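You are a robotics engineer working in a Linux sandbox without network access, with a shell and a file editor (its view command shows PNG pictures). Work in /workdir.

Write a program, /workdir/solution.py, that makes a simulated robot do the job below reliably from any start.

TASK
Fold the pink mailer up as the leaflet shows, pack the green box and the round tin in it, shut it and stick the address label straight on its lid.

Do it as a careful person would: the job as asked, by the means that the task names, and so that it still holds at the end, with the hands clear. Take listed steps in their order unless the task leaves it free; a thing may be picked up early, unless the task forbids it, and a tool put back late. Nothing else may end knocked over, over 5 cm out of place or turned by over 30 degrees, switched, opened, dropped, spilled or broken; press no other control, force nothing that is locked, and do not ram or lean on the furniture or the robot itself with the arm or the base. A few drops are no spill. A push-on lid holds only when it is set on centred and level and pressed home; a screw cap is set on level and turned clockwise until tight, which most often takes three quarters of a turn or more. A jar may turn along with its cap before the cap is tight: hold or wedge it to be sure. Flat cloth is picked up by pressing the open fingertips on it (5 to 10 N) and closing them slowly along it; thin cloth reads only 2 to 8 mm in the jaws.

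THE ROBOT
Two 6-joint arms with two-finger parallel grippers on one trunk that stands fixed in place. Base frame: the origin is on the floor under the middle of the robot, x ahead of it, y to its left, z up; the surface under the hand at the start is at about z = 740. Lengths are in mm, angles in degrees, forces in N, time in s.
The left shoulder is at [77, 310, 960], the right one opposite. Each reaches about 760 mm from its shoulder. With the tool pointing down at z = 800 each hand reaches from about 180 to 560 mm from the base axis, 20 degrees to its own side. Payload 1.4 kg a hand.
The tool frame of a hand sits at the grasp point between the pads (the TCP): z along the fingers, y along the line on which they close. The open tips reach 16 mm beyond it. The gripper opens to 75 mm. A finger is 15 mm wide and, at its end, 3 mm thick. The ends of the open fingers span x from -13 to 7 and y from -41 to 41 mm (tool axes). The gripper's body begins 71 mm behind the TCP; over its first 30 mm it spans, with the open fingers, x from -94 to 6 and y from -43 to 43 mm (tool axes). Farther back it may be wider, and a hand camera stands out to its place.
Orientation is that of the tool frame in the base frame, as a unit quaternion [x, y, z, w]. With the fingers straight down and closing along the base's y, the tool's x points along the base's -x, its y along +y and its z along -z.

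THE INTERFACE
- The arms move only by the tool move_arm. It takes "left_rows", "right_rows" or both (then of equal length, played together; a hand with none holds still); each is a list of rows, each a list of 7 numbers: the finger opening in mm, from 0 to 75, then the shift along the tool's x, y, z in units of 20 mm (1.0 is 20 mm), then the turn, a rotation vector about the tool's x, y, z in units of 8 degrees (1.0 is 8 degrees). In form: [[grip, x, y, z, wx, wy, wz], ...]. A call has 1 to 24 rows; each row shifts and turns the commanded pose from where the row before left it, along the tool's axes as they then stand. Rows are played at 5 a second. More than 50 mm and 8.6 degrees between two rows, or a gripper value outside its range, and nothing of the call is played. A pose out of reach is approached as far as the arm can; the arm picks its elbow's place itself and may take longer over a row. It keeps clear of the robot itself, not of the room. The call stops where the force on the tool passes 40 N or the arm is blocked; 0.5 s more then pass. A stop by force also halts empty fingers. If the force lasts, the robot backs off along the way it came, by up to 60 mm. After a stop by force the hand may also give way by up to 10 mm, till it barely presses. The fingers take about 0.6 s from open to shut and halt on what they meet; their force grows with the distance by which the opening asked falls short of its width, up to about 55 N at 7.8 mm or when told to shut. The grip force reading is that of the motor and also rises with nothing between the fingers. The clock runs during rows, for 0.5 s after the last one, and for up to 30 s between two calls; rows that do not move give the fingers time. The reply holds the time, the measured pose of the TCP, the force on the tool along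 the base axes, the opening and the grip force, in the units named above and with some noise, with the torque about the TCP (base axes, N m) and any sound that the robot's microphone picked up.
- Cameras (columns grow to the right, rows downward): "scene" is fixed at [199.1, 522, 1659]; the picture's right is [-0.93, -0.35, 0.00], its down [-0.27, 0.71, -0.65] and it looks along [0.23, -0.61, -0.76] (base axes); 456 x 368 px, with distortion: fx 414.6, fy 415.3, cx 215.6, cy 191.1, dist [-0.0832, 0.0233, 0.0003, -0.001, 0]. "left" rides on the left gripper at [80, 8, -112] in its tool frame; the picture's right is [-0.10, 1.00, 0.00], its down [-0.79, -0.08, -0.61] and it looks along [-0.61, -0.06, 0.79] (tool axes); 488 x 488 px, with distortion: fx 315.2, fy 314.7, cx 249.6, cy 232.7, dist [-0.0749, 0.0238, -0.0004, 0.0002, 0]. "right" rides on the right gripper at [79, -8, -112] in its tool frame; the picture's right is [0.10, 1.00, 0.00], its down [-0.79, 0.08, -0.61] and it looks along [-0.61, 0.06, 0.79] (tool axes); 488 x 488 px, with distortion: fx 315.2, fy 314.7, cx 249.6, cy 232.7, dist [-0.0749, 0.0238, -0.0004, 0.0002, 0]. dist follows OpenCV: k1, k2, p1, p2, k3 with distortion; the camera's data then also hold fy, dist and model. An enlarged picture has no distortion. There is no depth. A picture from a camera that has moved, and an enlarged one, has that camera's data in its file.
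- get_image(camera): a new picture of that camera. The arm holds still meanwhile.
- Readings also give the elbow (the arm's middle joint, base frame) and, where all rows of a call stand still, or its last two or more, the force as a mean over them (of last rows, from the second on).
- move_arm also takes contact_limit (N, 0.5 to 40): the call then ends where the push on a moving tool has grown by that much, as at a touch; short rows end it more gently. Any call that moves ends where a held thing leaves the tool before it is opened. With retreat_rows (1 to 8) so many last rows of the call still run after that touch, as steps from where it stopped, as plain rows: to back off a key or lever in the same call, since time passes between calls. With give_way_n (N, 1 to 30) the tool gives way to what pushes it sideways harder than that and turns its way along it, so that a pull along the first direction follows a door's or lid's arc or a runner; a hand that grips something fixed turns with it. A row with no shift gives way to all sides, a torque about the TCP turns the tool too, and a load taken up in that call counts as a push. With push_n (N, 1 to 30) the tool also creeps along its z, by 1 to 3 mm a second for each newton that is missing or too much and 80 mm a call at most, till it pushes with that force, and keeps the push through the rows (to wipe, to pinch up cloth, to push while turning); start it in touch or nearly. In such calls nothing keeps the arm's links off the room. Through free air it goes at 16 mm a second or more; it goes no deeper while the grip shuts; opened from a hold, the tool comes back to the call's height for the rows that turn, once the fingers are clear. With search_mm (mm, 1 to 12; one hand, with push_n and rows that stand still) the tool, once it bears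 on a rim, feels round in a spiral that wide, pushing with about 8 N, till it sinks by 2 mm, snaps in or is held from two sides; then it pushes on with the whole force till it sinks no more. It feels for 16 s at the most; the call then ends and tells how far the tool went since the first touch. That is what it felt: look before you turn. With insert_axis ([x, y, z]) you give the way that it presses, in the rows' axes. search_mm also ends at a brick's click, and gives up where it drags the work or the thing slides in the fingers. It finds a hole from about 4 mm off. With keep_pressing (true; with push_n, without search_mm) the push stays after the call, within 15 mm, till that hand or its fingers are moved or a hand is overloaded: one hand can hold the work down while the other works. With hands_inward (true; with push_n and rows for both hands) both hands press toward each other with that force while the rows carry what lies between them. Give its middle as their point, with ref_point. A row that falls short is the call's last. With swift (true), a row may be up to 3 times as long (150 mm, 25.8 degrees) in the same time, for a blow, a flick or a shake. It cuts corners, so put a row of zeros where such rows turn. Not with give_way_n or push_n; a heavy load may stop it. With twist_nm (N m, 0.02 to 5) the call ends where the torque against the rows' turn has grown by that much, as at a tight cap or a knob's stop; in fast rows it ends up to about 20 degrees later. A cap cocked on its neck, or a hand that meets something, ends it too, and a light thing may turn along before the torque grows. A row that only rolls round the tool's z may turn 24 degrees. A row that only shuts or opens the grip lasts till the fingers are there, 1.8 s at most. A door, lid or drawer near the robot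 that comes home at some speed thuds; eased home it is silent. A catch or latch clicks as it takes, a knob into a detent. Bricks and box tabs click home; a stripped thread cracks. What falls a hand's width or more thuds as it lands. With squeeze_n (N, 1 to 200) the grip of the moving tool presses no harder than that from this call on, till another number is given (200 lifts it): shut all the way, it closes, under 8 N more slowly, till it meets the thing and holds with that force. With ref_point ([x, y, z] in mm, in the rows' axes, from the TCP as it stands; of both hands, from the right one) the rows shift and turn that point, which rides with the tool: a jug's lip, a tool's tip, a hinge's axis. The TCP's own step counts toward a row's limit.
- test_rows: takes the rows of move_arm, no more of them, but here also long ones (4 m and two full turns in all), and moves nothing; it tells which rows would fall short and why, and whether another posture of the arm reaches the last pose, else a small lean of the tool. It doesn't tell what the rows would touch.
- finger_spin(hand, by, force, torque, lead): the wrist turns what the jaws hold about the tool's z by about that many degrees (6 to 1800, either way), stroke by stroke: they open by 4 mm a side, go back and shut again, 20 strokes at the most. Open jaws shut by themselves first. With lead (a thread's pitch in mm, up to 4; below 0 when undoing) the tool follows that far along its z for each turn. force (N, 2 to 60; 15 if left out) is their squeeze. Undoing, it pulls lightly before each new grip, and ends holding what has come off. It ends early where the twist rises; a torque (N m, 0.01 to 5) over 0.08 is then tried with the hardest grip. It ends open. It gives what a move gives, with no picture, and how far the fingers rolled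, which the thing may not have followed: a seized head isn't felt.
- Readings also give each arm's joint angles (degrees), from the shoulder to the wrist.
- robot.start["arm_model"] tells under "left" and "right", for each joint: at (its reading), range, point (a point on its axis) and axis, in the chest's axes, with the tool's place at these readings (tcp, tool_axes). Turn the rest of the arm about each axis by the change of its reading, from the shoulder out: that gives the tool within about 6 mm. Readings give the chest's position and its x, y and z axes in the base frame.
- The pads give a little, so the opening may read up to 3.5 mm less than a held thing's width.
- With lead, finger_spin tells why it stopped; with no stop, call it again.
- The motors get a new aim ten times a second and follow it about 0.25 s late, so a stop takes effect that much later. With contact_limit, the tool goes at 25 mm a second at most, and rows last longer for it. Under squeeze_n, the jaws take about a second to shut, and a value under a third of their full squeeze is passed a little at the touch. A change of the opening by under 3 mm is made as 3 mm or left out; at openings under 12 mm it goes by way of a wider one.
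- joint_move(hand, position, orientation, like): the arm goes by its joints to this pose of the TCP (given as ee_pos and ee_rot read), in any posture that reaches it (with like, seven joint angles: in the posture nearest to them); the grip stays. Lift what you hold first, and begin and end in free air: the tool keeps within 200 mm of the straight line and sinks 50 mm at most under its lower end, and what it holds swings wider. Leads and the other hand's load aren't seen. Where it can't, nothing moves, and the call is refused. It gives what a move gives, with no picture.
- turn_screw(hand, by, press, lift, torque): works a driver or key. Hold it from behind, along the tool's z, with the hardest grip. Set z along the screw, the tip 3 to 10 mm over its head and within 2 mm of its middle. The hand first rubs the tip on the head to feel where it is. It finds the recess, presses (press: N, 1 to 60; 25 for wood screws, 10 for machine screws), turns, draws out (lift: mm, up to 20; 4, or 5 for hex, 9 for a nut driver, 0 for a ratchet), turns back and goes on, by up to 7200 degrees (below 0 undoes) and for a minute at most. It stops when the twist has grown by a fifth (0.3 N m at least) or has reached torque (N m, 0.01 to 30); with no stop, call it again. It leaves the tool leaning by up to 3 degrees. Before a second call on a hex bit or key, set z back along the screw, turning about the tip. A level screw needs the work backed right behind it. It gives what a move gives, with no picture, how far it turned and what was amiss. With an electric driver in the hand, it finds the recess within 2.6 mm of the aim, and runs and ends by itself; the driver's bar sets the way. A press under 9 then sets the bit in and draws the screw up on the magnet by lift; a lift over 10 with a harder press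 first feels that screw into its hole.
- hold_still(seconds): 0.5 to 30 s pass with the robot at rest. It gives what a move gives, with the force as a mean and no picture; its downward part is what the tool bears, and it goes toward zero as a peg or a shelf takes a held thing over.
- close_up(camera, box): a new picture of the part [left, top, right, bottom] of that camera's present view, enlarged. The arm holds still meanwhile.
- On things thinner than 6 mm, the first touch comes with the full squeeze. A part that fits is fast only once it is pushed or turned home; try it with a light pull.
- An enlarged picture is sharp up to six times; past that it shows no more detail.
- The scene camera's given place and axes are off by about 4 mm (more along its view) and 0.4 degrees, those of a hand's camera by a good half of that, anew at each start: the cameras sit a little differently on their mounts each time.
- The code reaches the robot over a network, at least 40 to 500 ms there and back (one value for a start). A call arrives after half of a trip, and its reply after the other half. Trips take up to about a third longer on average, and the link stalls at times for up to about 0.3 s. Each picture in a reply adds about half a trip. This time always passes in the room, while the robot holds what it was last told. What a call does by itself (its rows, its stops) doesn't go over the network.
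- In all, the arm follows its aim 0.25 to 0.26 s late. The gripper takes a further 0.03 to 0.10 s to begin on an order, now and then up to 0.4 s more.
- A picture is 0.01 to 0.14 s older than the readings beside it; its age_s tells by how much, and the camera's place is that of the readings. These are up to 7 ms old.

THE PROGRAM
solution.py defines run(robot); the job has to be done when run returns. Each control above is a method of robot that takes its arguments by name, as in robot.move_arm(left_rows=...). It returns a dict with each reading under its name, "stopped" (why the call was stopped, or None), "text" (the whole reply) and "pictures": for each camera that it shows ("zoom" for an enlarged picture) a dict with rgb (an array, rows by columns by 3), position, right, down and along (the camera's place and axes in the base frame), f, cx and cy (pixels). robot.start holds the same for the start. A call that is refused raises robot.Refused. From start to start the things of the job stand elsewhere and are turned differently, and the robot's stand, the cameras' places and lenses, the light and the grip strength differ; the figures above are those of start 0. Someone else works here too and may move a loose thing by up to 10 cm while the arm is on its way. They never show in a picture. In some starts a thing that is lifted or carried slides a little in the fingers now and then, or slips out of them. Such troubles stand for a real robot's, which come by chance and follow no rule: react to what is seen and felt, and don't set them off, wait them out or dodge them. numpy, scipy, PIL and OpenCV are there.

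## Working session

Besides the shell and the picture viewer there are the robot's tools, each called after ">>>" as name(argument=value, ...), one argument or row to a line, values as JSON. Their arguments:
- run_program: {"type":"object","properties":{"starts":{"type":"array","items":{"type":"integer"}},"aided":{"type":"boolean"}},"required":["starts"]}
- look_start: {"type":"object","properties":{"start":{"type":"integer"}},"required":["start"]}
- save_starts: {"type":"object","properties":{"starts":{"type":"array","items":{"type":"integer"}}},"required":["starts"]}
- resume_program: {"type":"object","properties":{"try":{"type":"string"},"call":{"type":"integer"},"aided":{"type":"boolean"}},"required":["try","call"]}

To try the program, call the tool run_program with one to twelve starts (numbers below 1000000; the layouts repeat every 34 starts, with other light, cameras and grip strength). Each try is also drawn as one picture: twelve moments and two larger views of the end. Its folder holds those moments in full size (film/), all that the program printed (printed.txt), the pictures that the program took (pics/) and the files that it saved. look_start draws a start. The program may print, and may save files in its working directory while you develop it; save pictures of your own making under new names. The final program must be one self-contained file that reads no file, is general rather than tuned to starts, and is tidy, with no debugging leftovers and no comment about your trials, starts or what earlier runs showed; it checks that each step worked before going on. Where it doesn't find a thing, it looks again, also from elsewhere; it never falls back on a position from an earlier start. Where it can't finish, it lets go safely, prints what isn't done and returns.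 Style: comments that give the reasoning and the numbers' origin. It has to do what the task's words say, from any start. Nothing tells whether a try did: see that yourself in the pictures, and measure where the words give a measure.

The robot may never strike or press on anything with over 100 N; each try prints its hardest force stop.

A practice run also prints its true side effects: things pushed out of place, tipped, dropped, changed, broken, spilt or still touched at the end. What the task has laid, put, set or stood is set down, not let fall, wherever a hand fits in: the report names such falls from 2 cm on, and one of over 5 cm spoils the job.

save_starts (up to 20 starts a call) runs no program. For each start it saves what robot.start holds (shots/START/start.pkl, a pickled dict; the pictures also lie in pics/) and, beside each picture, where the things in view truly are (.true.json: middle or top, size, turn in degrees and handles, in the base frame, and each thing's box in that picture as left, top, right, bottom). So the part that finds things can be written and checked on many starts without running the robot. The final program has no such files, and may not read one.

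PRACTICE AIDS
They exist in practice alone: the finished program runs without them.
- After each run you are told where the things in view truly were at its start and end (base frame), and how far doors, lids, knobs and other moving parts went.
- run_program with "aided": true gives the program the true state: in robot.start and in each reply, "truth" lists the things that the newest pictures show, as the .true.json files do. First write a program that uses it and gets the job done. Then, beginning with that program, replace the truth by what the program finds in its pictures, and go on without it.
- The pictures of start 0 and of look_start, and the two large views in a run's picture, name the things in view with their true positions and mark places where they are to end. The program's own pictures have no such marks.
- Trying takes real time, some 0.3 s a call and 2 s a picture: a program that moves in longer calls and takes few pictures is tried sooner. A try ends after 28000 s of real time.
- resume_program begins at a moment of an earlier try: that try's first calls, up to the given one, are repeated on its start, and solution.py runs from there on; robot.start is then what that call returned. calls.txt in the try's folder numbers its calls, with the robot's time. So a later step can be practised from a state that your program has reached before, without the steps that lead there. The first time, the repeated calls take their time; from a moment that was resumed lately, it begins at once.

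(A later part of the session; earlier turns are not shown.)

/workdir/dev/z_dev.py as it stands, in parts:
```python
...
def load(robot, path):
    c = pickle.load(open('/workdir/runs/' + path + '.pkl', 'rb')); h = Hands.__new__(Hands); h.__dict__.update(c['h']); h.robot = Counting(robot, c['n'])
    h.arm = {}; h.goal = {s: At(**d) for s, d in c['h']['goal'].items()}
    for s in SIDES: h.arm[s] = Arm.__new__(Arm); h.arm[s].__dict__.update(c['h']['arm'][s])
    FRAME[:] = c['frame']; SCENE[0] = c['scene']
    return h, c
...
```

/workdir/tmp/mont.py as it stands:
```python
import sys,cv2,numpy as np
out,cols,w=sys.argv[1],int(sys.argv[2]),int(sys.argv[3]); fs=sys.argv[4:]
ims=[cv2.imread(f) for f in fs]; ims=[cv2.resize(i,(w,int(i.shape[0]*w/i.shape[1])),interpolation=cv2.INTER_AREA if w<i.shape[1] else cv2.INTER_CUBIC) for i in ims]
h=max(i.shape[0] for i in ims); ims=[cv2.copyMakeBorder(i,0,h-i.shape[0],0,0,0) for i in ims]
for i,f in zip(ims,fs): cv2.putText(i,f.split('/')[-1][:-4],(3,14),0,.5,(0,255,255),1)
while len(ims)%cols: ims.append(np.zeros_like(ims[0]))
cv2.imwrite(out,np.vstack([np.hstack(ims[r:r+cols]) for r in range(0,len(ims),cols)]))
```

```bash
cd /workdir; wc -l dev/*.py; cat mk.sh dry.sh last.sh; cat dev/a_core.py
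```

```text
  135 dev/a_core.py
  105 dev/b_move.py
   37 dev/base0.py
   41 dev/c_shape.py
   14 dev/exp.py
   28 dev/kin0.py
   24 dev/vis0.py
  135 dev/z_dev.py
  519 total
#!/bin/bash
# usage: mk.sh  (experiment text on stdin)
cd /workdir; cat > dev/exp.py; cat dev/[a-y]_*.py dev/z_dev.py dev/exp.py > solution.py; python3 -m py_compile solution.py
#!/bin/bash
# usage: dry.sh START : kinematic dry run of solution.py
mkdir -p /workdir/tmp/dry; cd /workdir/tmp/dry; DRY=1 python3 -c "
import pickle,runpy
class R: start=pickle.load(open('/workdir/shots/$1/start.pkl','rb')); Refused=RuntimeError
try: runpy.run_path('/workdir/solution.py')['run'](R())
except Exception as e:
    import traceback; print(traceback.format_exc()[-600:])
"; if [ -z "$2" ]; then grep -A1 TIGHT log.txt | grep -v '^--'; tail -1 log.txt; else cat log.txt; fi
#!/bin/bash
# usage: last.sh [cols width] : print log of newest run, montage of its v*.png into tmp/a.png
cd /workdir; d=$(ls -dt runs/*/ | head -1); echo $d; tail -${3:-60} $d/log.txt; ls $d/v*.png >/dev/null 2>&1 && python3 tmp/mont.py tmp/a.png ${1:-4} ${2:-400} $d/v*.png; date +%T
import cv2
import numpy as np
from scipy.ndimage import map_coordinates
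from scipy.optimize import least_squares
from scipy.spatial.transform import Rotation

SIDES = ("left", "right")
UP = np.array([0.0, 0.0, 1.0])
DOWN = np.diag([-1.0, 1.0, -1.0])  # fingers straight down, closing along y
TIP = 16.0  # the fingertips reach this far beyond the TCP


class Failed(Exception):
    """A step that cannot be finished; the text says what is left undone."""


def vec(*x):
    return np.array(x, float)


def unit(v):
    v = np.asarray(v, float)
    return v / np.linalg.norm(v, axis=-1, keepdims=True)


def cross(a, b):
    a, b = np.asarray(a, float), np.asarray(b, float)
    return a[..., [1, 2, 0]] * b[..., [2, 0, 1]] - a[..., [2, 0, 1]] * b[..., [1, 2, 0]]


def turn(rotvec):
    """Rotation matrix of a rotation vector in degrees."""
    return cv2.Rodrigues(np.radians(np.asarray(rotvec, float)))[0]


def turn_of(R):
    return Rotation.from_matrix(R).as_rotvec(degrees=True)


def rx(a):
    return turn([a, 0, 0])


def ry(a):
    return turn([0, a, 0])


def rz(a):
    return turn([0, 0, a])


def sind(a):
    return np.sin(np.radians(a))


def cosd(a):
    return np.cos(np.radians(a))


def axes(z, x):
    """Tool orientation with the fingers along z and the camera's side as near to x as can be."""
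    z = unit(z)
    x = unit(np.asarray(x, float) - np.dot(x, z) * z)
    return np.array([x, cross(z, x), z]).T


def blend(a, b, f):
    """The pose (point, orientation) that lies the share f of the way from a to b."""
    return a[0] + (b[0] - a[0]) * f, a[1] @ turn(turn_of(a[1].T @ b[1]) * f)


class Arm:
    """One arm's kinematics: as the motors read it, and as it truly stands."""

    USED = [0, 1, 3, 4, 5, 6]  # the third of the seven listed joints does not move
    # The errors that calibration finds, with the spread expected of each: joint zeros (degrees),
    # sag (degrees per N m of gravity), play towards the side that gravity pulls to (degrees),
    # the mount's tilt and shift, and the camera's turn and shift on the gripper.
    SPREAD = np.r_[[1.5] * 3, [3.5] * 3, 0.01, 0.06, 0.1, 0.15, 0.15, 0.01, [0.03] * 3, [0.1] * 3,
                   0.4, 0.5, 0.1, [10.0] * 3, [0.25] * 3, [2.0] * 3]
    USUAL = np.r_[[0.0] * 6, 0.0, 0.03, 0.05, 0.25, 0.2, 0.0, [0.0] * 3, [0.1] * 3,
                  0.0, -0.7, 0.0, [0.0] * 9]

    def __init__(self, start, side):
        model, chest = start["arm_model"][side], np.array(start["chest position"], float)
        self.side = side
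        self.at = np.array(model["at"])[self.USED]
        self.range = np.array(model["range"])[self.USED]
        self.points = np.array(model["point"])[self.USED] + chest
        self.axes = unit(np.array(model["axis"])[self.USED])
        self.tcp = np.array(model["tcp"]) + chest
        self.tool = Rotation.from_matrix(np.array(model["tool_axes"]).T).as_matrix()
        self.errors = self.USUAL.copy()

    def chain(self, q):
        """TCP, tool axes, and each joint's point and axis at the joint readings q."""
        R, t, points, dirs = np.eye(3), np.zeros(3), [], []
        for point, axis, angle in zip(self.points, self.axes, q - self.at):
            points.append(R @ point + t)
            dirs.append(R @ axis)
            R = R @ turn(axis * angle)
            t = points[-1] - R @ point
        return R @ self.tcp + t, R @ self.tool, np.array(points), np.array(dirs)

    def gravity(self, q):
        """Joint torques (N m) of rough link masses; calibration scales them."""
        p, R, P, A = self.chain(q)
        at = np.array([P[0], (P[1] + P[2]) / 2, (P[2] + P[3]) / 2, (P[3] + P[4]) / 2, P[5],
                       p + R @ [-38, 0, -100]])
        weight = 9.81e-3 * vec(0, 1.3, 1.0, 0.45, 0.4, 0.7)
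        lever = np.cumsum((at * weight[:, None])[::-1], 0)[::-1] - P * np.cumsum(weight[::-1])[::-1, None]
        return (A * cross(lever, -UP)).sum(1)

    def real(self, q, errors=None, load=None):
        """Like chain, with the calibrated errors."""
        e = self.errors if errors is None else errors
        load = self.gravity(q) if load is None else load
        p, R, P, A = self.chain(q + e[:6] + e[6:12] * load + e[12:18] * np.tanh(load / 0.05))
        Q = turn(e[18:21])
        t = self.points[0] + e[21:24] - Q @ self.points[0]
        return Q @ p + t, Q @ R, P @ Q.T + t, A @ Q.T

    def solve(self, p, R, q, real=True):
        """Joint readings near q for this TCP pose, and their margin to the stops (< 0: no reach)."""
        for _ in range(40):
            p1, R1, P, A = self.real(q) if real else self.chain(q)
            miss = np.r_[p - p1, 200 * np.radians(turn_of(R @ R1.T))]
            if np.abs(miss).max() < 0.05:
                break
            J = np.vstack([cross(A, p1 - P).T, 200 * A.T])
            step = np.degrees(np.linalg.solve(J.T @ J + 25 * np.eye(6), J.T @ miss))
            q = q + step * min(1.0, 20 / np.abs(step).max())
        if np.abs(miss).max() > 0.5:
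            return q, -np.abs(miss).max()
        return q, min((q - self.range[:, 0]).min(), (self.range[:, 1] - q).min())
```

```bash
cd /workdir; cat dev/b_move.py dev/c_shape.py dev/z_dev.py
```

```text
# Joint stiffness (N m per radian), from the joints' lag under a measured push.
STIFFNESS = vec(80, 80, 80, 10, 10, 10)


def tip_of(p, R):
    return p + TIP * R[:, 2]


class At:
    """A point of a hand's way: the middle between the fingertips, the tool's axes, the opening
    and the force that the fingertips are to exert. Axes and opening stay if left out."""

    def __init__(self, tip, R=None, grip=None, push=(0, 0, 0), twist=(0, 0, 0)):
        self.tip, self.R, self.grip = np.array(tip, float), R, grip
        self.push, self.twist = np.array(push, float), np.array(twist, float)


class Hands:
    """Moves both hands in true (calibrated) coordinates."""

    def __init__(self, robot):
        self.robot = robot
        self.reply = robot.start
        self.arm = {s: Arm(robot.start, s) for s in SIDES}
        self.aim = {s: self.joints(s) for s in SIDES}  # the joint angles last commanded
        self.goal = {s: At(*self.pose(s), self.width(s)) for s in SIDES}  # what they stand for

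    def joints(self, side):
        return np.array(self.reply[side + "_joint angles"])[Arm.USED]

    def pose(self, side):
        p, R = self.arm[side].real(self.joints(side))[:2]
        return tip_of(p, R), R

    def force(self, side):
        return np.array(self.reply[side + "_contact_force"], float)

    def width(self, side):
        return float(self.reply[side + "_width"])

    def anchor(self, side):
        """Rows are steps from the last command, which is unknown at first and after a stop;
        a joint move to where the hand stands makes it known again."""
        q = self.joints(side)
        p, R = self.arm[side].chain(q)[:2]
        self.aim[side], self.goal[side] = q, At(*self.pose(side), self.goal[side].grip)
        self.reply = self.robot.joint_move(hand=side, position=p.tolist(),
                                           orientation=Rotation.from_matrix(R).as_quat().tolist(),
                                           like=np.insert(q, 2, 0.0).tolist())

    def track(self, side, way, speed):
        """One (command, joints at rest, way point) for each row along a list of At."""
        arm, here, out = self.arm[side], self.goal[side], []
        q = self.aim[side]
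        for goal in way:
            R = here.R if goal.R is None else goal.R
            grip = here.grip if goal.grip is None else goal.grip
            # A newton moves the command by up to 7 mm, so the push is ramped as well.
            steps = max(np.linalg.norm(goal.tip - here.tip) / (0.2 * speed), 1,
                        np.linalg.norm(turn_of(here.R.T @ R)) / 7, np.linalg.norm(goal.push - here.push) / 2.5)
            n = int(np.ceil(steps - 1e-3))
            for f in np.arange(1, n + 1) / n:
                at = At(*blend((here.tip, here.R), (goal.tip, R), f), here.grip + (grip - here.grip) * f,
                        here.push + (goal.push - here.push) * f, here.twist + (goal.twist - here.twist) * f)
                q, margin = arm.solve(at.tip - TIP * at.R[:, 2], at.R, q)
                if margin < 0.5:
                    raise Failed(f"the {side} arm cannot reach {np.round(at.tip)} ({np.round(q)})")
                P, A = arm.real(q)[2:]
                lead = np.degrees((cross(A, at.tip - P) @ at.push + A @ at.twist) / 1000 / STIFFNESS)
                out.append((q + lead, q, at))
            here = at
        return out

    def play(self, tracks, **options):
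        """Plays the tracks of one or both hands together. Returns why it was stopped, or None."""
        length = max(len(t) for t in tracks.values())
        tracks = {s: t + [t[-1]] * (length - len(t)) for s, t in tracks.items()}
        for first in range(0, length, 24):
            rows = {}
            for side, track in tracks.items():
                p0, R0 = self.arm[side].chain(self.aim[side])[:2]
                rows[side + "_rows"] = []
                for aim, _, at in track[first:first + 24]:
                    p, R = self.arm[side].chain(aim)[:2]
                    rows[side + "_rows"].append([float(at.grip), *(R0.T @ (p - p0) / 20), *(turn_of(R0.T @ R) / 8)])
                    p0, R0 = p, R
                self.aim[side], self.goal[side] = aim, at
            # Swift rows may be longer, which a push's ramp on top of a full step needs.
            swift = any(np.linalg.norm(r[1:4]) > 2.45 or np.linalg.norm(r[4:]) > 1.06 for t in rows.values() for r in t)
            self.reply = self.robot.move_arm(**rows, **options, **({"swift": True} if swift else {}))
            self.trace(tracks)
            why = self.reply["stopped"] or ("out of reach" if "out of reach" in self.reply["text"] else None)
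            if why:
                for side in tracks:
                    self.anchor(side)
                return why
        return None

    def move(self, speed=120, options=None, **ways):
        return self.play({s: self.track(s, w, speed) for s, w in ways.items()}, **(options or {}))

    def trace(self, sides):
        pass


def hand_spheres(opening):
    """The gripper as spheres (x, y, z, radius) in tool axes, from its given size and its outline."""
    out = []
    for z, back, thick in ((12, -7, 3), (4, -14, 4), (-6, -23, 5.5), (-18, -33, 8), (-30, -44, 12),
                           (-43, -58, 17), (-57, -90, 23)):
        r = max(thick / 2, 2.5)
        for x in np.linspace(6 - r, back + r, int((6 - back) / max(1.6 * r, 9)) + 1):
            out += [(x, s * (opening + thick) / 2, z, r) for s in (-1, 1)]
    out += [(x, y, -77, 11) for x in np.linspace(-84, -4, 5) for y in np.linspace(-33, 33, 4)]
    out += [(-44, 0, z, 30) for z in (-105, -130, -155, -180)] + [(-84, 0, -97, 15)]
    out += [(x, 0, -122, 7) for x in (0, 15, 30, 45, 60)] + [(88, 0, -120, 17)]
    return np.array(out, float)


def arm_spheres(arm, q, opening, real=True):
    """Spheres (x, y, z, radius) of the hand, wrist and forearm in the base frame."""
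    p, R, P, A = arm.real(q) if real else arm.chain(q)
    hand = hand_spheres(opening)
    hand[:, :3] = hand[:, :3] @ R.T + p
    wrist = p + R @ [-44, 0, -167]
    out = unit(P[4] - wrist)
    out = A[4] * np.sign(A[4] @ out)
    across = unit(cross(A[2], P[3] - P[2]))
    across *= np.sign(across[2]) or 1
    links = [(*(wrist + out * d), 34) for d in (50, 68)]
    links += [(*((wrist + out * 55) * (1 - f) + (P[3] + out * 25) * f), 26) for f in (0.5, 0.9)]
    links += [(*(P[3] + A[3] * d), 34) for d in (-12, 12)]
    links += [(*(P[2] * (1 - f) + P[3] * f + across * 45 * (1 - f)), 36) for f in np.linspace(0.1, 0.85, 6)]
    return np.vstack([hand, links])


def sphere_gap(a, b):
    return (np.linalg.norm(a[:, None, :3] - b[None, :, :3], axis=2) - a[:, 3, None] - b[None, :, 3]).min()


def body_gap(spheres):
    """Gap to the robot's own stand: solid for x < 155 and z < 852, as test_rows reports it."""
    d = spheres[:, [0, 2]] - [155, 852]
    return (np.linalg.norm(np.maximum(d, 0), axis=1) + np.minimum(d.max(1), 0) - spheres[:, 3]).min()


# ---------------------------------------------------------------- development aids
import pickle, os, json, sys, traceback
np.set_printoptions(precision=1, suppress=True, linewidth=220)
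_log = open('log.txt', 'w', buffering=1)
def log(*a): print(*a, file=_log)
SHORT = {'front wall':'F','back wall':'B','lid':'lid','tuck flap':'tuck'}
for _s in ('left','right'):
    for _n,_k in (('front ear','fe'),('back ear','be'),('outer wall','o'),('wall top','t'),('inner wall','i'),('lid wing','w')): SHORT[f'{_s} {_n}'] = _s[0].upper()+_k
def truth_line(r):
    out = []
    for t in r.get('truth') or []:
        n = t['name']
        if n == 'pink mailer': out.insert(0, f"M{t['centre']} {t['yaw']+90} tilt {t['tilt']}")
        elif n[12:] in SHORT and n.startswith('pink') and abs(t['now']) > 0.6: out.append(f"{SHORT[n[12:]]}={t['now']:.0f}")
        elif n in ('green box','round tin','address label') and os.environ.get('ITEMS'): out.append(f"{n[:5]}{t['centre']} {t['yaw']} {t['tilt']}")
    return ' '.join(out)
class Counting:
    def __init__(s, robot, n=0): s._r = robot; s.n = n; s.start = robot.start; s.Refused = robot.Refused; s.truth = None
    def __getattr__(s, k):
        f = getattr(s._r, k)
        def g(**kw):
            r = f(**kw); s.n += 1
            if r.get('truth'): s.truth = r['truth']
            for line in r['text'].split('\n'):
                if k in ('move_arm','joint_move','hold_still') and not line.startswith(('t:','stops so far','left_','right_','left joints','right joints','chest')): log('    !', line[:230])
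            return r
        return g
FRAME = [np.zeros(3), np.eye(3)]
def _trace(self, sides):
    o, M = FRAME
    for s in sides:
        p, Rr = self.pose(s); a = self.goal[s].tip
        log(f"#{self.robot.n} {self.reply['t']} {s[0].upper()} at {M.T@(p-o)} d {M.T@(p-a)} r {M.T@turn_of(Rr@self.goal[s].R.T)} F {M.T@self.force(s)}{' w %.1f g %.1f'%(self.width(s),self.reply[s+'_grip_force']) if self.width(s) else ''}", self.reply['stopped'] or '')
Hands.trace = _trace
def shot(h, centre=None, half=200, cam='scene', tag=''):
    sc = h.robot.start.get('pictures', {}).get('scene') or SCENE[0]
    if cam == 'scene':
        d = np.array([sc['right'], sc['down'], sc['along']]) @ ((FRAME[0] + [0,0,40] if centre is None else centre) - sc['position'])
        x, y, w = sc['cx'] + sc['f']*d[0]/d[2], sc['cy'] + sc['f']*d[1]/d[2], sc['f']*half/d[2]
        r = h.robot.close_up(camera='scene', box=[max(0,x-w), max(0,y-w*.8), min(455,x+w), min(367,y+w*.8)]); p = r['pictures']['zoom']
    else:
        r = h.robot.get_image(camera=cam); p = r['pictures'][cam]
    cv2.imwrite(f'v{h.robot.n:03d}{tag}.png', p['rgb'][..., ::-1])
    log(f'#{h.robot.n} shot {tag}', truth_line(r))
    return r
SCENE = [None]
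def cached(robot, n):
    h = Hands(Counting(robot)); c = pickle.load(open(f'/workdir/dev/cal{n}.pkl', 'rb'))
    for s in SIDES: h.arm[s].errors = c[s]
    FRAME[:] = c['frame']; SCENE[0] = robot.start['pictures']['scene']
    for s in SIDES: h.anchor(s)
    return h
def save(h, name, **extra):
    d = {k: v for k, v in h.__dict__.items() if k != 'robot'}
    d['arm'] = {s: a.__dict__ for s, a in h.arm.items()}; d['goal'] = {s: a.__dict__ for s, a in h.goal.items()}
    pickle.dump(dict(h=d, frame=FRAME, scene=SCENE[0], n=h.robot.n, **extra), open(name + '.pkl', 'wb')); log('SAVED', name, 'call', h.robot.n)
def load(robot, path):
    c = pickle.load(open('/workdir/runs/' + path + '.pkl', 'rb')); h = Hands.__new__(Hands); h.__dict__.update(c['h']); h.robot = Counting(robot, c['n'])
    h.arm = {}; h.goal = {s: At(**d) for s, d in c['h']['goal'].items()}
    for s in SIDES: h.arm[s] = Arm.__new__(Arm); h.arm[s].__dict__.update(c['h']['arm'][s])
    FRAME[:] = c['frame']; SCENE[0] = c['scene']
    return h, c
def W(u, v, z): return FRAME[0] + FRAME[1] @ [u, v, z]
def A(z, x): return FRAME[1] @ axes(z, x)
_play = Hands.play
def play_checked(self, tracks, **options):
    n = max(len(t) for t in tracks.values()); worst = [99, 99, 999]
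    for k in sorted(set(range(0, n, 2)) | {n-1}):
        st = {s: (tracks[s][min(k, len(tracks[s])-1)] if s in tracks else (self.aim[s], self.aim[s], self.goal[s])) for s in SIDES}
        S = {s: arm_spheres(self.arm[s], st[s][0], st[s][2].grip, real=False) for s in SIDES}
        worst[0] = min(worst[0], *[body_gap(S[s]) for s in tracks]); worst[1] = min(worst[1], sphere_gap(S['left'], S['right']))
    if worst[0] < 14 or worst[1] < 12: log('    TIGHT body %.0f arms %.0f' % tuple(worst[:2]))
    if DRY:
        for s in tracks:
            self.aim[s], q, self.goal[s] = tracks[s][-1]; self.reply = dict(self.reply); self.reply[s+'_joint angles'] = np.insert(q, 2, 0)
        self.robot.n += 1; log('#%d' % self.robot.n, *[f'{s[0]} {FRAME[1].T@(self.goal[s].tip-FRAME[0])} q {self.aim[s].round()}' for s in tracks]); return None
    return _play(self, tracks, **options)
Hands.play = play_checked
DRY = bool(os.environ.get('DRY'))
if DRY:
    def shot(*a, **k): pass
    def _anchor(self, side): self.aim[side] = self.joints(side); self.goal[side] = At(*self.pose(side), self.goal[side].grip)
    Hands.anchor = _anchor
def P(u, v, z, R=None, g=None, f=(0,0,0), t=(0,0,0)): return At(W(u,v,z), R, g, FRAME[1] @ np.array(f, float), FRAME[1] @ np.array(t, float))
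def tipshot(h, side, half=60, tag=''):
    if DRY: return
    r = h.robot.close_up(camera=side, box=[249-half, 185-half, 249+half, 185+half]); cv2.imwrite(f'v{h.robot.n:03d}{tag}.png', r['pictures']['zoom']['rgb'][..., ::-1]); log(f'#{h.robot.n} shot', truth_line(r))
def park(s): return At(vec(280, 340 if s=='left' else -340, 950), DOWN, 75)
def peek(h, tag=''):
    if DRY: return
    r = h.robot.close_up(camera='scene', box=_box(h, 170)); cv2.imwrite(f'v{h.robot.n:03d}{tag}.png', r['pictures']['zoom']['rgb'][..., ::-1]); log(f'#{h.robot.n}   >>', truth_line(r))
def _box(h, half):
    sc = SCENE[0]; d = np.array([sc['right'], sc['down'], sc['along']]) @ (FRAME[0] + [0,0,40] - sc['position'])
    x, y, w = sc['cx'] + sc['f']*d[0]/d[2], sc['cy'] + sc['f']*d[1]/d[2], sc['f']*half/d[2]
    return [max(0,x-w), max(0,y-w*.8), min(455,x+w), min(367,y+w*.8)]
def O(az, pitch=0, lean=0):
    """camera side at azimuth az (mailer frame); pitch: top towards camera side; lean: top towards az+90"""
    return FRAME[1] @ rz(az) @ rx(-lean) @ ry(pitch) @ np.diag([1., -1, -1])
def T(h, name): return next((t for t in h.robot.truth if t['name'] == ('pink mailer ' + name).strip()), None)
def sync(h):
    if DRY: return
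    peek(h); m = T(h, ''); yaw = m['yaw'] + 90
    for a, b in (('left inner wall', 'right inner wall'), ('left back ear', 'right back ear'), ('left front ear', 'right front ear')):
        if T(h, a) and T(h, b):
            d = np.subtract(T(h, a)['centre'], T(h, b)['centre']); y2 = np.degrees(np.arctan2(-d[0], d[1]))
            if abs(y2 - yaw) < 0.9: yaw = y2; break
    FRAME[:] = [vec(*m['centre'][:2], 740), rz(yaw)]
def pinch(h, side, H, out, L, th0, lean, az, pitch=0, d=None, N=24, squeeze=14, show=True, hover=20):
    """H: hinge point (u,v); out: azimuth of flap"""
    o = vec(cosd(out), sind(out), 0); H = vec(*H, 1.4)
    d = 70 - L*cosd(th0) if d is None else d
    I = H - d*o + [0,0,1.4]; s = max(L*sind(th0) - 1.4, -2.5) + 1.4
    sg = np.sign(-o @ [cosd(az+90), sind(az+90), 0])
    def st(th, g, n, lift=1):
        E = H + L*(cosd(th)*o + sind(th)*UP); D = np.linalg.norm(E-I)
        phi = np.degrees(np.arctan2((E-I)[2], (E-I)@o) - np.arcsin(min(s/D,.98))); y = cosd(phi)*o + sind(phi)*UP
        mid = I + y*np.sqrt(max(D*D - s*s,1))/2
        return phi, P(*mid, O(az, pitch, sg*phi), g, [0,0,-n], cross(I-mid, [0,0,-n]) + lift*cross(E-I, 2*(cosd(th)*UP - sind(th)*o)))
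    R = O(az, pitch, -sg*1.5); m = I + 37.5*o
    h.move(**{side: [P(*m[:2], L*sind(th0)+hover, R, 75), P(*m[:2], 10)]}, options=dict(squeeze_n=200))
    h.move(**{side: [P(*m[:2], 2), P(*m[:2], 2, f=[0,0,-N], t=cross(-25*o, [0,0,-N]))]}, speed=40)
    g = h.goal[side]
    h.move(**{side: [At(g.tip, g.R, 0, g.push, g.twist)]*5}, options=dict(squeeze_n=squeeze))
    way = []
    for th in np.arange(th0+2, 135, 4.):
        phi, at = st(th, 0, N)
        if phi > lean: break
        way.append(at)
    log('   to theta', th-4)
    h.move(**{side: way}, speed=40)
    if show: peek(h)
    g = way[-1]
    h.move(**{side: [At(g.tip, g.R, 75, g.push, g.twist)]*2 + [At(g.tip + [0,0,3], g.R), P(*m[:2], 65, R)]}, options=dict(squeeze_n=200))
```

```bash
cd /workdir; ls; ls tmp; ls runs | tail -30; cat dev/vis0.py; ls start0/pics; python3 -c "
import json
d=json.load(open('shots/5/pics/000_scene.true.json')) if 0 else None
"; ls shots/5 shots/5/pics
```

```text
__pycache__
dev
dry.sh
last.sh
mk.sh
pics
runs
shots
solution.py
start0
tmp
a.png
b.png
cal.py
dry
e.py
fit.py
geo.py
lay.pkl
lay.py
m0.png
m1.png
m2.png
maps.py
mkcal.py
mont.py
rect.png
rect.py
res14.pkl
res5.pkl
s0.png
t.py
tab.py
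003_start10
004_start14
005_start14
005_start5
006_start5
007_start5
008_start5
009_start5
010_start5
011_start5
012_start5
013_start5
014_start5
015_start5
016_start5
017_start5
018_start5
019_start5
020_start5
021_start5
022_start5
023_start5
024_start5
from scipy.optimize import least_squares
from scipy.ndimage import map_coordinates
def arc(cu,cv,r,a0,a1,n): return [(cu+r*np.cos(a),cv+r*np.sin(a)) for a in np.radians(np.linspace(a0,a1,n))]
HALF=arc(-111.5,0,10,0,90,5)+[(-111.5,85.5),(-110.3,85.5),(-108.5,110.3),(-94.5,135),(-61,135),(-57,131),(-57,88),(-55.5,92),(-55.5,147),(-51.2,147),(-48.4,209.4),(-38,209.4),(-36,212.5),(-20,212.5),(-18,209.4),(18,209.4),(20,212.5),(36,212.5),(38,209.4),(48.4,209.4),(51.2,147),(55.5,147),(55.5,92),(57,88),(57,131),(61,135),(94.5,135),(108.5,110.3),(110.3,85.5),(111.8,85.5),(111.8,77.5),(114,77.5),(115.5,84),(119,92),(126,102),(136,110.5),(147,118.5),(159,126),(193,126),(209,77.5),(216,77.5),(216,72.5)]+arc(250,54,18.5,90,0,7)+[(268.5,0)]
OUT=np.array(HALF+[(u,-v) for u,v in HALF[-2:0:-1]])
SLOTS=[np.array([(a*17,b*79.6),(a*40,b*79.6),(a*40,b*84.4),(a*17,b*84.4)]) for a in(1,-1) for b in(1,-1)]
def samples(poly,step,hole=False,trim=2):
    P=[];N=[];I=[]
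    ar=np.sum(poly[:,0]*np.roll(poly[:,1],-1)-poly[:,1]*np.roll(poly[:,0],-1)); sg=np.sign(ar)*(-1 if hole else 1)
    for i,(a,b) in enumerate(zip(poly,np.roll(poly,-1,0))):
        L=np.linalg.norm(b-a)
        if L<4.5: continue
        d=(b-a)/L; n=max(1,int(L/step))
        for t in trim+(np.arange(n)+.5)/n*(L-2*trim): P.append(a+d*t);N.append(sg*np.array([d[1],-d[0]]));I.append(i)
    return np.array(P),np.array(N),np.array(I)
def proj(p,C,c,X):
    d=(X-c)@C; z=np.maximum(d[...,2],1e-3); x=d[...,0]/z; y=d[...,1]/z
    if 'dist' in p:
        k=p['dist']; r2=np.minimum(x*x+y*y,2); f=1+k[0]*r2+k[1]*r2*r2
        x,y=x*f+2*k[2]*x*y+k[3]*(r2+2*x*x), y*f+k[2]*(r2+2*y*y)+2*k[3]*x*y
    return np.stack([p['f']*x+p['cx'],p.get('fy',p['f'])*y+p['cy']],-1)
def cam(p): return Rot.from_matrix(np.array([p['right'],p['down'],p['along']]).T).as_matrix(),np.array(p['position'],float)
def pinkness(rgb):
    f=rgb.astype('f4'); return f[...,0]-f[...,1]
000_left.json
000_left.png
000_right.json
000_right.png
000_scene.json
000_scene.png
shots/5:
pics
start.pkl

shots/5/pics:
000_left.json
000_left.png
000_left.true.json
000_right.json
000_right.png
000_right.true.json
000_scene.json
000_scene.png
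000_scene.true.json
```

View /workdir/start0/pics/000_scene.png

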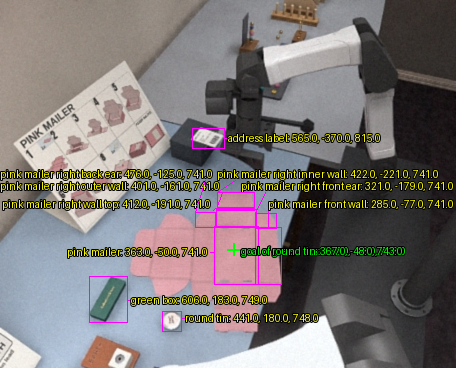

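```bash
cd /workdir; ls runs/00[1-4]*/pics/*.png | head -40; python3 -c "
import json
d=json.load(open('shots/5/pics/000_scene.true.json'))
for t in (d if isinstance(d,list) else d.get('things',d)): print(t)
" | cut -c1-420; cat tmp/cal.py; cat tmp/mkcal.py
```

```text
runs/003_start10/pics/000_left.png
runs/003_start10/pics/000_right.png
runs/003_start10/pics/000_scene.png
runs/003_start10/pics/001_zoom.png
runs/003_start10/pics/002_zoom.png
runs/003_start10/pics/003_zoom.png
runs/003_start10/pics/004_zoom.png
runs/003_start10/pics/005_zoom.png
runs/003_start10/pics/006_zoom.png
runs/003_start10/pics/007_zoom.png
runs/004_start14/pics/000_left.png
runs/004_start14/pics/000_right.png
runs/004_start14/pics/000_scene.png
runs/004_start14/pics/002_scene.png
runs/004_start14/pics/006_zoom.png
runs/004_start14/pics/007_zoom.png
runs/004_start14/pics/008_zoom.png
runs/004_start14/pics/009_zoom.png
runs/004_start14/pics/010_zoom.png
runs/004_start14/pics/013_right.png
runs/004_start14/pics/015_right.png
runs/004_start14/pics/017_right.png
runs/004_start14/pics/019_right.png
runs/004_start14/pics/022_right.png
runs/004_start14/pics/024_right.png
runs/004_start14/pics/026_right.png
runs/004_start14/pics/030_left.png
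runs/004_start14/pics/033_left.png
{'name': 'pink mailer', 'centre': [338.0, -79.0, 741.0], 'size': [176.0, 108.0, 3.0], 'yaw': -88.0, 'tilt': 0, 'foot_top_z': [740.0, 743.0], 'box': [132, 221, 215, 297]}
{'name': 'green box', 'centre': [502.0, 187.0, 749.0], 'size': [107.0, 42.0, 18.0], 'yaw': -137.0, 'tilt': 0, 'foot_top_z': [740.0, 758.0], 'box': [193, 151, 230, 181]}
{'name': 'pink mailer inside', 'top': [342.0, -79.0, 743.0], 'size': [132.0, 81.0], 'yaw': -88.0}
{'name': 'round tin', 'centre': [325.0, 218.0, 748.0], 'size': [44.0, 44.0, 17.0], 'yaw': -100.0, 'tilt': 0, 'foot_top_z': [740.0, 757.0], 'box': [127, 164, 144, 180]}
{'name': 'address label', 'centre': [443.0, -295.0, 815.0], 'size': [60.0, 80.0, 0.0], 'yaw': -103.0, 'tilt': 0, 'foot_top_z': [815.0, 816.0], 'box': [242, 282, 301, 316]}
{'name': 'pink mailer left front ear', 'centre': [252.0, 26.0, 741.0], 'handles': [[255.0, 45.0, 741.0]], 'moves': 'turns', 'axis': [1.0, 0.04, 0.0], 'pivot': [251.0, 2.0, 741.0], 'now': -0.0, 'shut_open': [90.0, 0.0], 'box': [104, 220, 131, 240]}
{'name': 'pink mailer left wall top', 'centre': [332.0, 70.0, 741.0], 'moves': 'turns', 'axis': [1.0, 0.04, 0.0], 'pivot': [332.0, 67.0, 741.0], 'now': 0.0, 'shut_open': [90.0, 0.0], 'box': [128, 203, 175, 216]}
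{'name': 'pink mailer left inner wall', 'centre': [331.0, 102.0, 741.0], 'handles': [[330.0, 123.0, 741.0]], 'moves': 'turns', 'axis': [1.0, 0.04, 0.0], 'pivot': [332.0, 74.0, 741.0], 'now': 0.0, 'shut_open': [90.0, 0.0], 'box': [124, 190, 174, 214]}
{'name': 'pink mailer left outer wall', 'centre': [333.0, 38.0, 741.0], 'moves': 'turns', 'axis': [1.0, 0.04, 0.0], 'pivot': [334.0, 9.0, 741.0], 'now': -0.0, 'shut_open': [90.0, 0.0], 'box': [126, 205, 185, 233]}
{'name': 'pink mailer right front ear', 'centre': [260.0, -191.0, 741.0], 'handles': [[265.0, -209.0, 741.0]], 'moves': 'turns', 'axis': [-1.0, -0.04, 0.0], 'pivot': [257.0, -167.0, 741.0], 'now': -0.0, 'shut_open': [90.0, 0.0], 'box': [122, 295, 160, 323]}
{'name': 'pink mailer right outer wall', 'centre': [342.0, -197.0, 741.0], 'moves': 'turns', 'axis': [-1.0, -0.04, 0.0], 'pivot': [341.0, -168.0, 741.0], 'now': -0.0, 'shut_open': [90.0, 0.0], 'box': [155, 281, 227, 322]}
{'name': 'pink mailer front wall', 'centre': [255.0, -82.0, 741.0], 'moves': 'turns', 'axis': [-0.04, 1.0, 0.0], 'pivot': [284.0, -81.0, 741.0], 'now': 0.0, 'shut_open': [90.0, 0.0], 'box': [104, 234, 154, 304]}
{'name': 'pink mailer right wall top', 'centre': [343.0, -229.0, 741.0], 'moves': 'turns', 'axis': [-1.0, -0.04, 0.0], 'pivot': [343.0, -226.0, 741.0], 'now': 0.0, 'shut_open': [90.0, 0.0], 'box': [165, 304, 225, 323]}
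{'name': 'pink mailer left back ear', 'centre': [415.0, 32.0, 741.0], 'handles': [[411.0, 50.0, 741.0]], 'moves': 'turns', 'axis': [1.0, 0.04, 0.0], 'pivot': [418.0, 9.0, 741.0], 'now': 0.0, 'shut_open': [90.0, 0.0], 'box': [180, 204, 211, 222]}
{'name': 'pink mailer right inner wall', 'centre': [344.0, -261.0, 741.0], 'handles': [[345.0, -282.0, 741.0]], 'moves': 'turns', 'axis': [-1.0, -0.04, 0.0], 'pivot': [343.0, -232.0, 741.0], 'now': 0.0, 'shut_open': [90.0, 0.0], 'box': [166, 308, 237, 352]}
{'name': 'pink mailer right back ear', 'centre': [423.0, -185.0, 741.0], 'handles': [[420.0, -203.0, 741.0]], 'moves': 'turns', 'axis': [-1.0, -0.04, 0.0], 'pivot': [424.0, -161.0, 741.0], 'now': 0.0, 'shut_open': [90.0, 0.0], 'box': [215, 271, 247, 299]}
import sys
for f in('base0','kin0','vis0'): exec(open(f'dev/{f}.py').read())
run,sn,o,yaw=sys.argv[1],sys.argv[2],np.array(eval(sys.argv[3])),float(sys.argv[4])
st=pickle.load(open(f'shots/{sn}/start.pkl','rb')); L=pickle.load(open(f'runs/{run}/log.pkl','rb'))
P,N,I=samples(OUT,5); keep=~((np.abs(np.abs(P[:,0])-56)<2)&(np.abs(P[:,1])<137))&~(np.abs(P[:,1])>211); P,N,I=P[keep],N[keep],I[keep]
nout=len(P)
for s in SLOTS:
    p,n,i=samples(s,5,True); P=np.vstack([P,p]);N=np.vstack([N,n]);I=np.r_[I,i+200]
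M=rz(yaw); X=np.c_[P,0*P[:,0]]@M.T+o; NX=np.c_[N,0*P[:,0]]@M.T
res=[]; segs={}
for j,l in enumerate(L):
    p=l['pic']; C0,c0=cam(p); pk=pinkness(p['rgb']); H,W=pk.shape
    lvl=np.percentile(pk[pk>25],60); mask=(pk>lvl*.45)
    dark=cv2.erode((p['rgb'].max(2)<90).astype('u1'),np.ones((7,7),'u1')); dark=cv2.dilate(dark,np.ones((13,13),'u1'))
    def pose(x): return Rot.from_rotvec(x[:3],degrees=True).as_matrix()@C0,c0+x[3:]
    sm=cv2.GaussianBlur(mask.astype('f4'),(0,0),2)
    def score(x):
        C,c=pose(x); a=proj(p,C,c,X[:nout:2]-4*NX[:nout:2]); b=proj(p,C,c,X[:nout:2]+4*NX[:nout:2])
        return (map_coordinates(sm,a.T[::-1],order=0)-map_coordinates(sm,b.T[::-1],order=0,cval=1)).clip(0).sum()
    g=np.arange(-7,7.1,1.4); cand=[np.r_[C0@[a,b,c],0,0,0] for a in g for b in g for c in(-4,0,4)]
    x=max(cand,key=score)
    for rng in(14,10,6,4,2.5,2):
        C,c=pose(x); a=proj(p,C,c,X); t=proj(p,C,c,X+np.cross([0,0,1],NX))-a; n=np.c_[t[:,1],-t[:,0]]; n/=np.linalg.norm(n,axis=1)[:,None]
        n*=np.sign(((proj(p,C,c,X+NX)-a)*n).sum(1))[:,None]
        ts=np.arange(-rng-1,rng+1.01,.25); pts=a[:,None]+ts[None,:,None]*n[:,None]
        v=map_coordinates(p['rgb'][...,0].astype('f4')*.5+pk,pts.reshape(-1,2).T[::-1],order=1).reshape(len(a),-1)
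        gr=v[:,:-8]-v[:,8:]; k=gr.argmax(1); gm=gr.max(1)
        w=np.clip(gr-.6*gm[:,None],0,None)*(np.abs(np.arange(gr.shape[1])[None]-k[:,None])<8); d=(w*ts[4:-4]).sum(1)/(w.sum(1)+1e-6)
        ok=(gm>25)&(a.min(1)>3)&(a[:,0]<W-4)&(a[:,1]<H-4)&(map_coordinates(dark,a.T[::-1],order=0)==0)&(map_coordinates(sm,(a-3*n).T[::-1],order=1)>.4)
        tgt=a+d[:,None]*n
        def r(x):
            C,c=pose(x); return np.r_[((proj(p,C,c,X[ok])-tgt[ok])*n[ok]).sum(1),x[:3]/20,x[3:]/60]
        s=least_squares(r,x,loss='cauchy',f_scale=rng/5); x=s.x
    e=r(x)[:-6]; cov=np.linalg.inv(s.jac.T@s.jac)*.1
    for i,ee,sc in zip(I[ok],e,np.linalg.norm(proj(p,C,c,X+NX)-a,axis=1)[ok]):
        if abs(ee)<2.5: segs.setdefault(i,[]).append(-ee/sc)
    C,c=pose(x); h=l['cam']
    if h!='scene':
        tp=np.array(l['read'][h+'_ee_pos']); dp=c+C@C0.T@(tp-c0)-tp
        res.append(dict(h=h,x=x,C=C,c=c,C0=C0,c0=c0,read=l['read'],cov=cov,n=ok.sum(),e=np.median(abs(e)),X=X[ok],tgt=tgt[ok],nn=n[ok],pic={k:v for k,v in p.items() if k!='rgb'}))
    else: dp=0
    if j%3==0: print(h,ok.sum(),'%.2f'%np.median(abs(e)),x[:3],'cam',x[3:],'tcp',dp,'sd',np.sqrt(np.diag(cov))[3:])
n=len(HALF)
print([(int(i),tuple(OUT[i].round(1).tolist()),round(float(np.median(segs[i]+segs.get(len(OUT)-1-i,[]))),2)) for i in sorted(segs) if i<n-1], [(int(i),round(float(np.median(segs[i])),2)) for i in sorted(segs) if i>=200])
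pickle.dump(res,open(f'tmp/res{sn}.pkl','wb'))
import pickle
exec(open('dev/a_core.py').read()); np.set_printoptions(precision=2,suppress=True,linewidth=200)
for sn,o,yaw in(('14',[321,-39.2,740],4.4),('5',[338,-79.3,740],2.2)):
  st=pickle.load(open(f'shots/{sn}/start.pkl','rb')); res=pickle.load(open(f'tmp/res{sn}.pkl','rb')); out={'frame':[np.array(o,float),rz(yaw)]}
  for h in SIDES:
    k=Arm(st,h); D=[r for r in res if r['h']==h and r['n']>60 and r['e']<.3]
    for r in D:
        r['q']=np.array(r['read'][h+'_joint angles'])[Arm.USED]; r['fk']=k.chain(r['q'])[:2]; r['tau']=k.gravity(r['q'])
        r['W']=np.linalg.cholesky(np.linalg.inv(r['cov']+np.diag([.1]*3+[.4]*3)**2)).T
    def err(x,r):
        p,R,_,_=k.real(r['q'],x,r['tau']); p0,R0=r['fk']
        C=R@turn(x[24:27])@R0.T@r['C0']; c=p+R@(R0.T@(r['c0']-p0)+x[27:30])
        return np.r_[turn_of(r['C']@C.T),r['c']-c]
    s=least_squares(lambda x:np.r_[np.concatenate([r['W']@err(x,r) for r in D]),(x-Arm.USUAL)/Arm.SPREAD],Arm.USUAL,loss='soft_l1')
    E=np.array([err(s.x,r) for r in D]); print(sn,h,np.sqrt((E**2).mean(0)),s.x[18:]); out[h]=s.x
  pickle.dump(out,open(f'dev/cal{sn}.pkl','wb'))
```

```bash
cd /workdir; python3 tmp/mont.py tmp/a.png 3 600 runs/003_start10/pics/00[1-6]_zoom.png
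```

```text
(no output)
```

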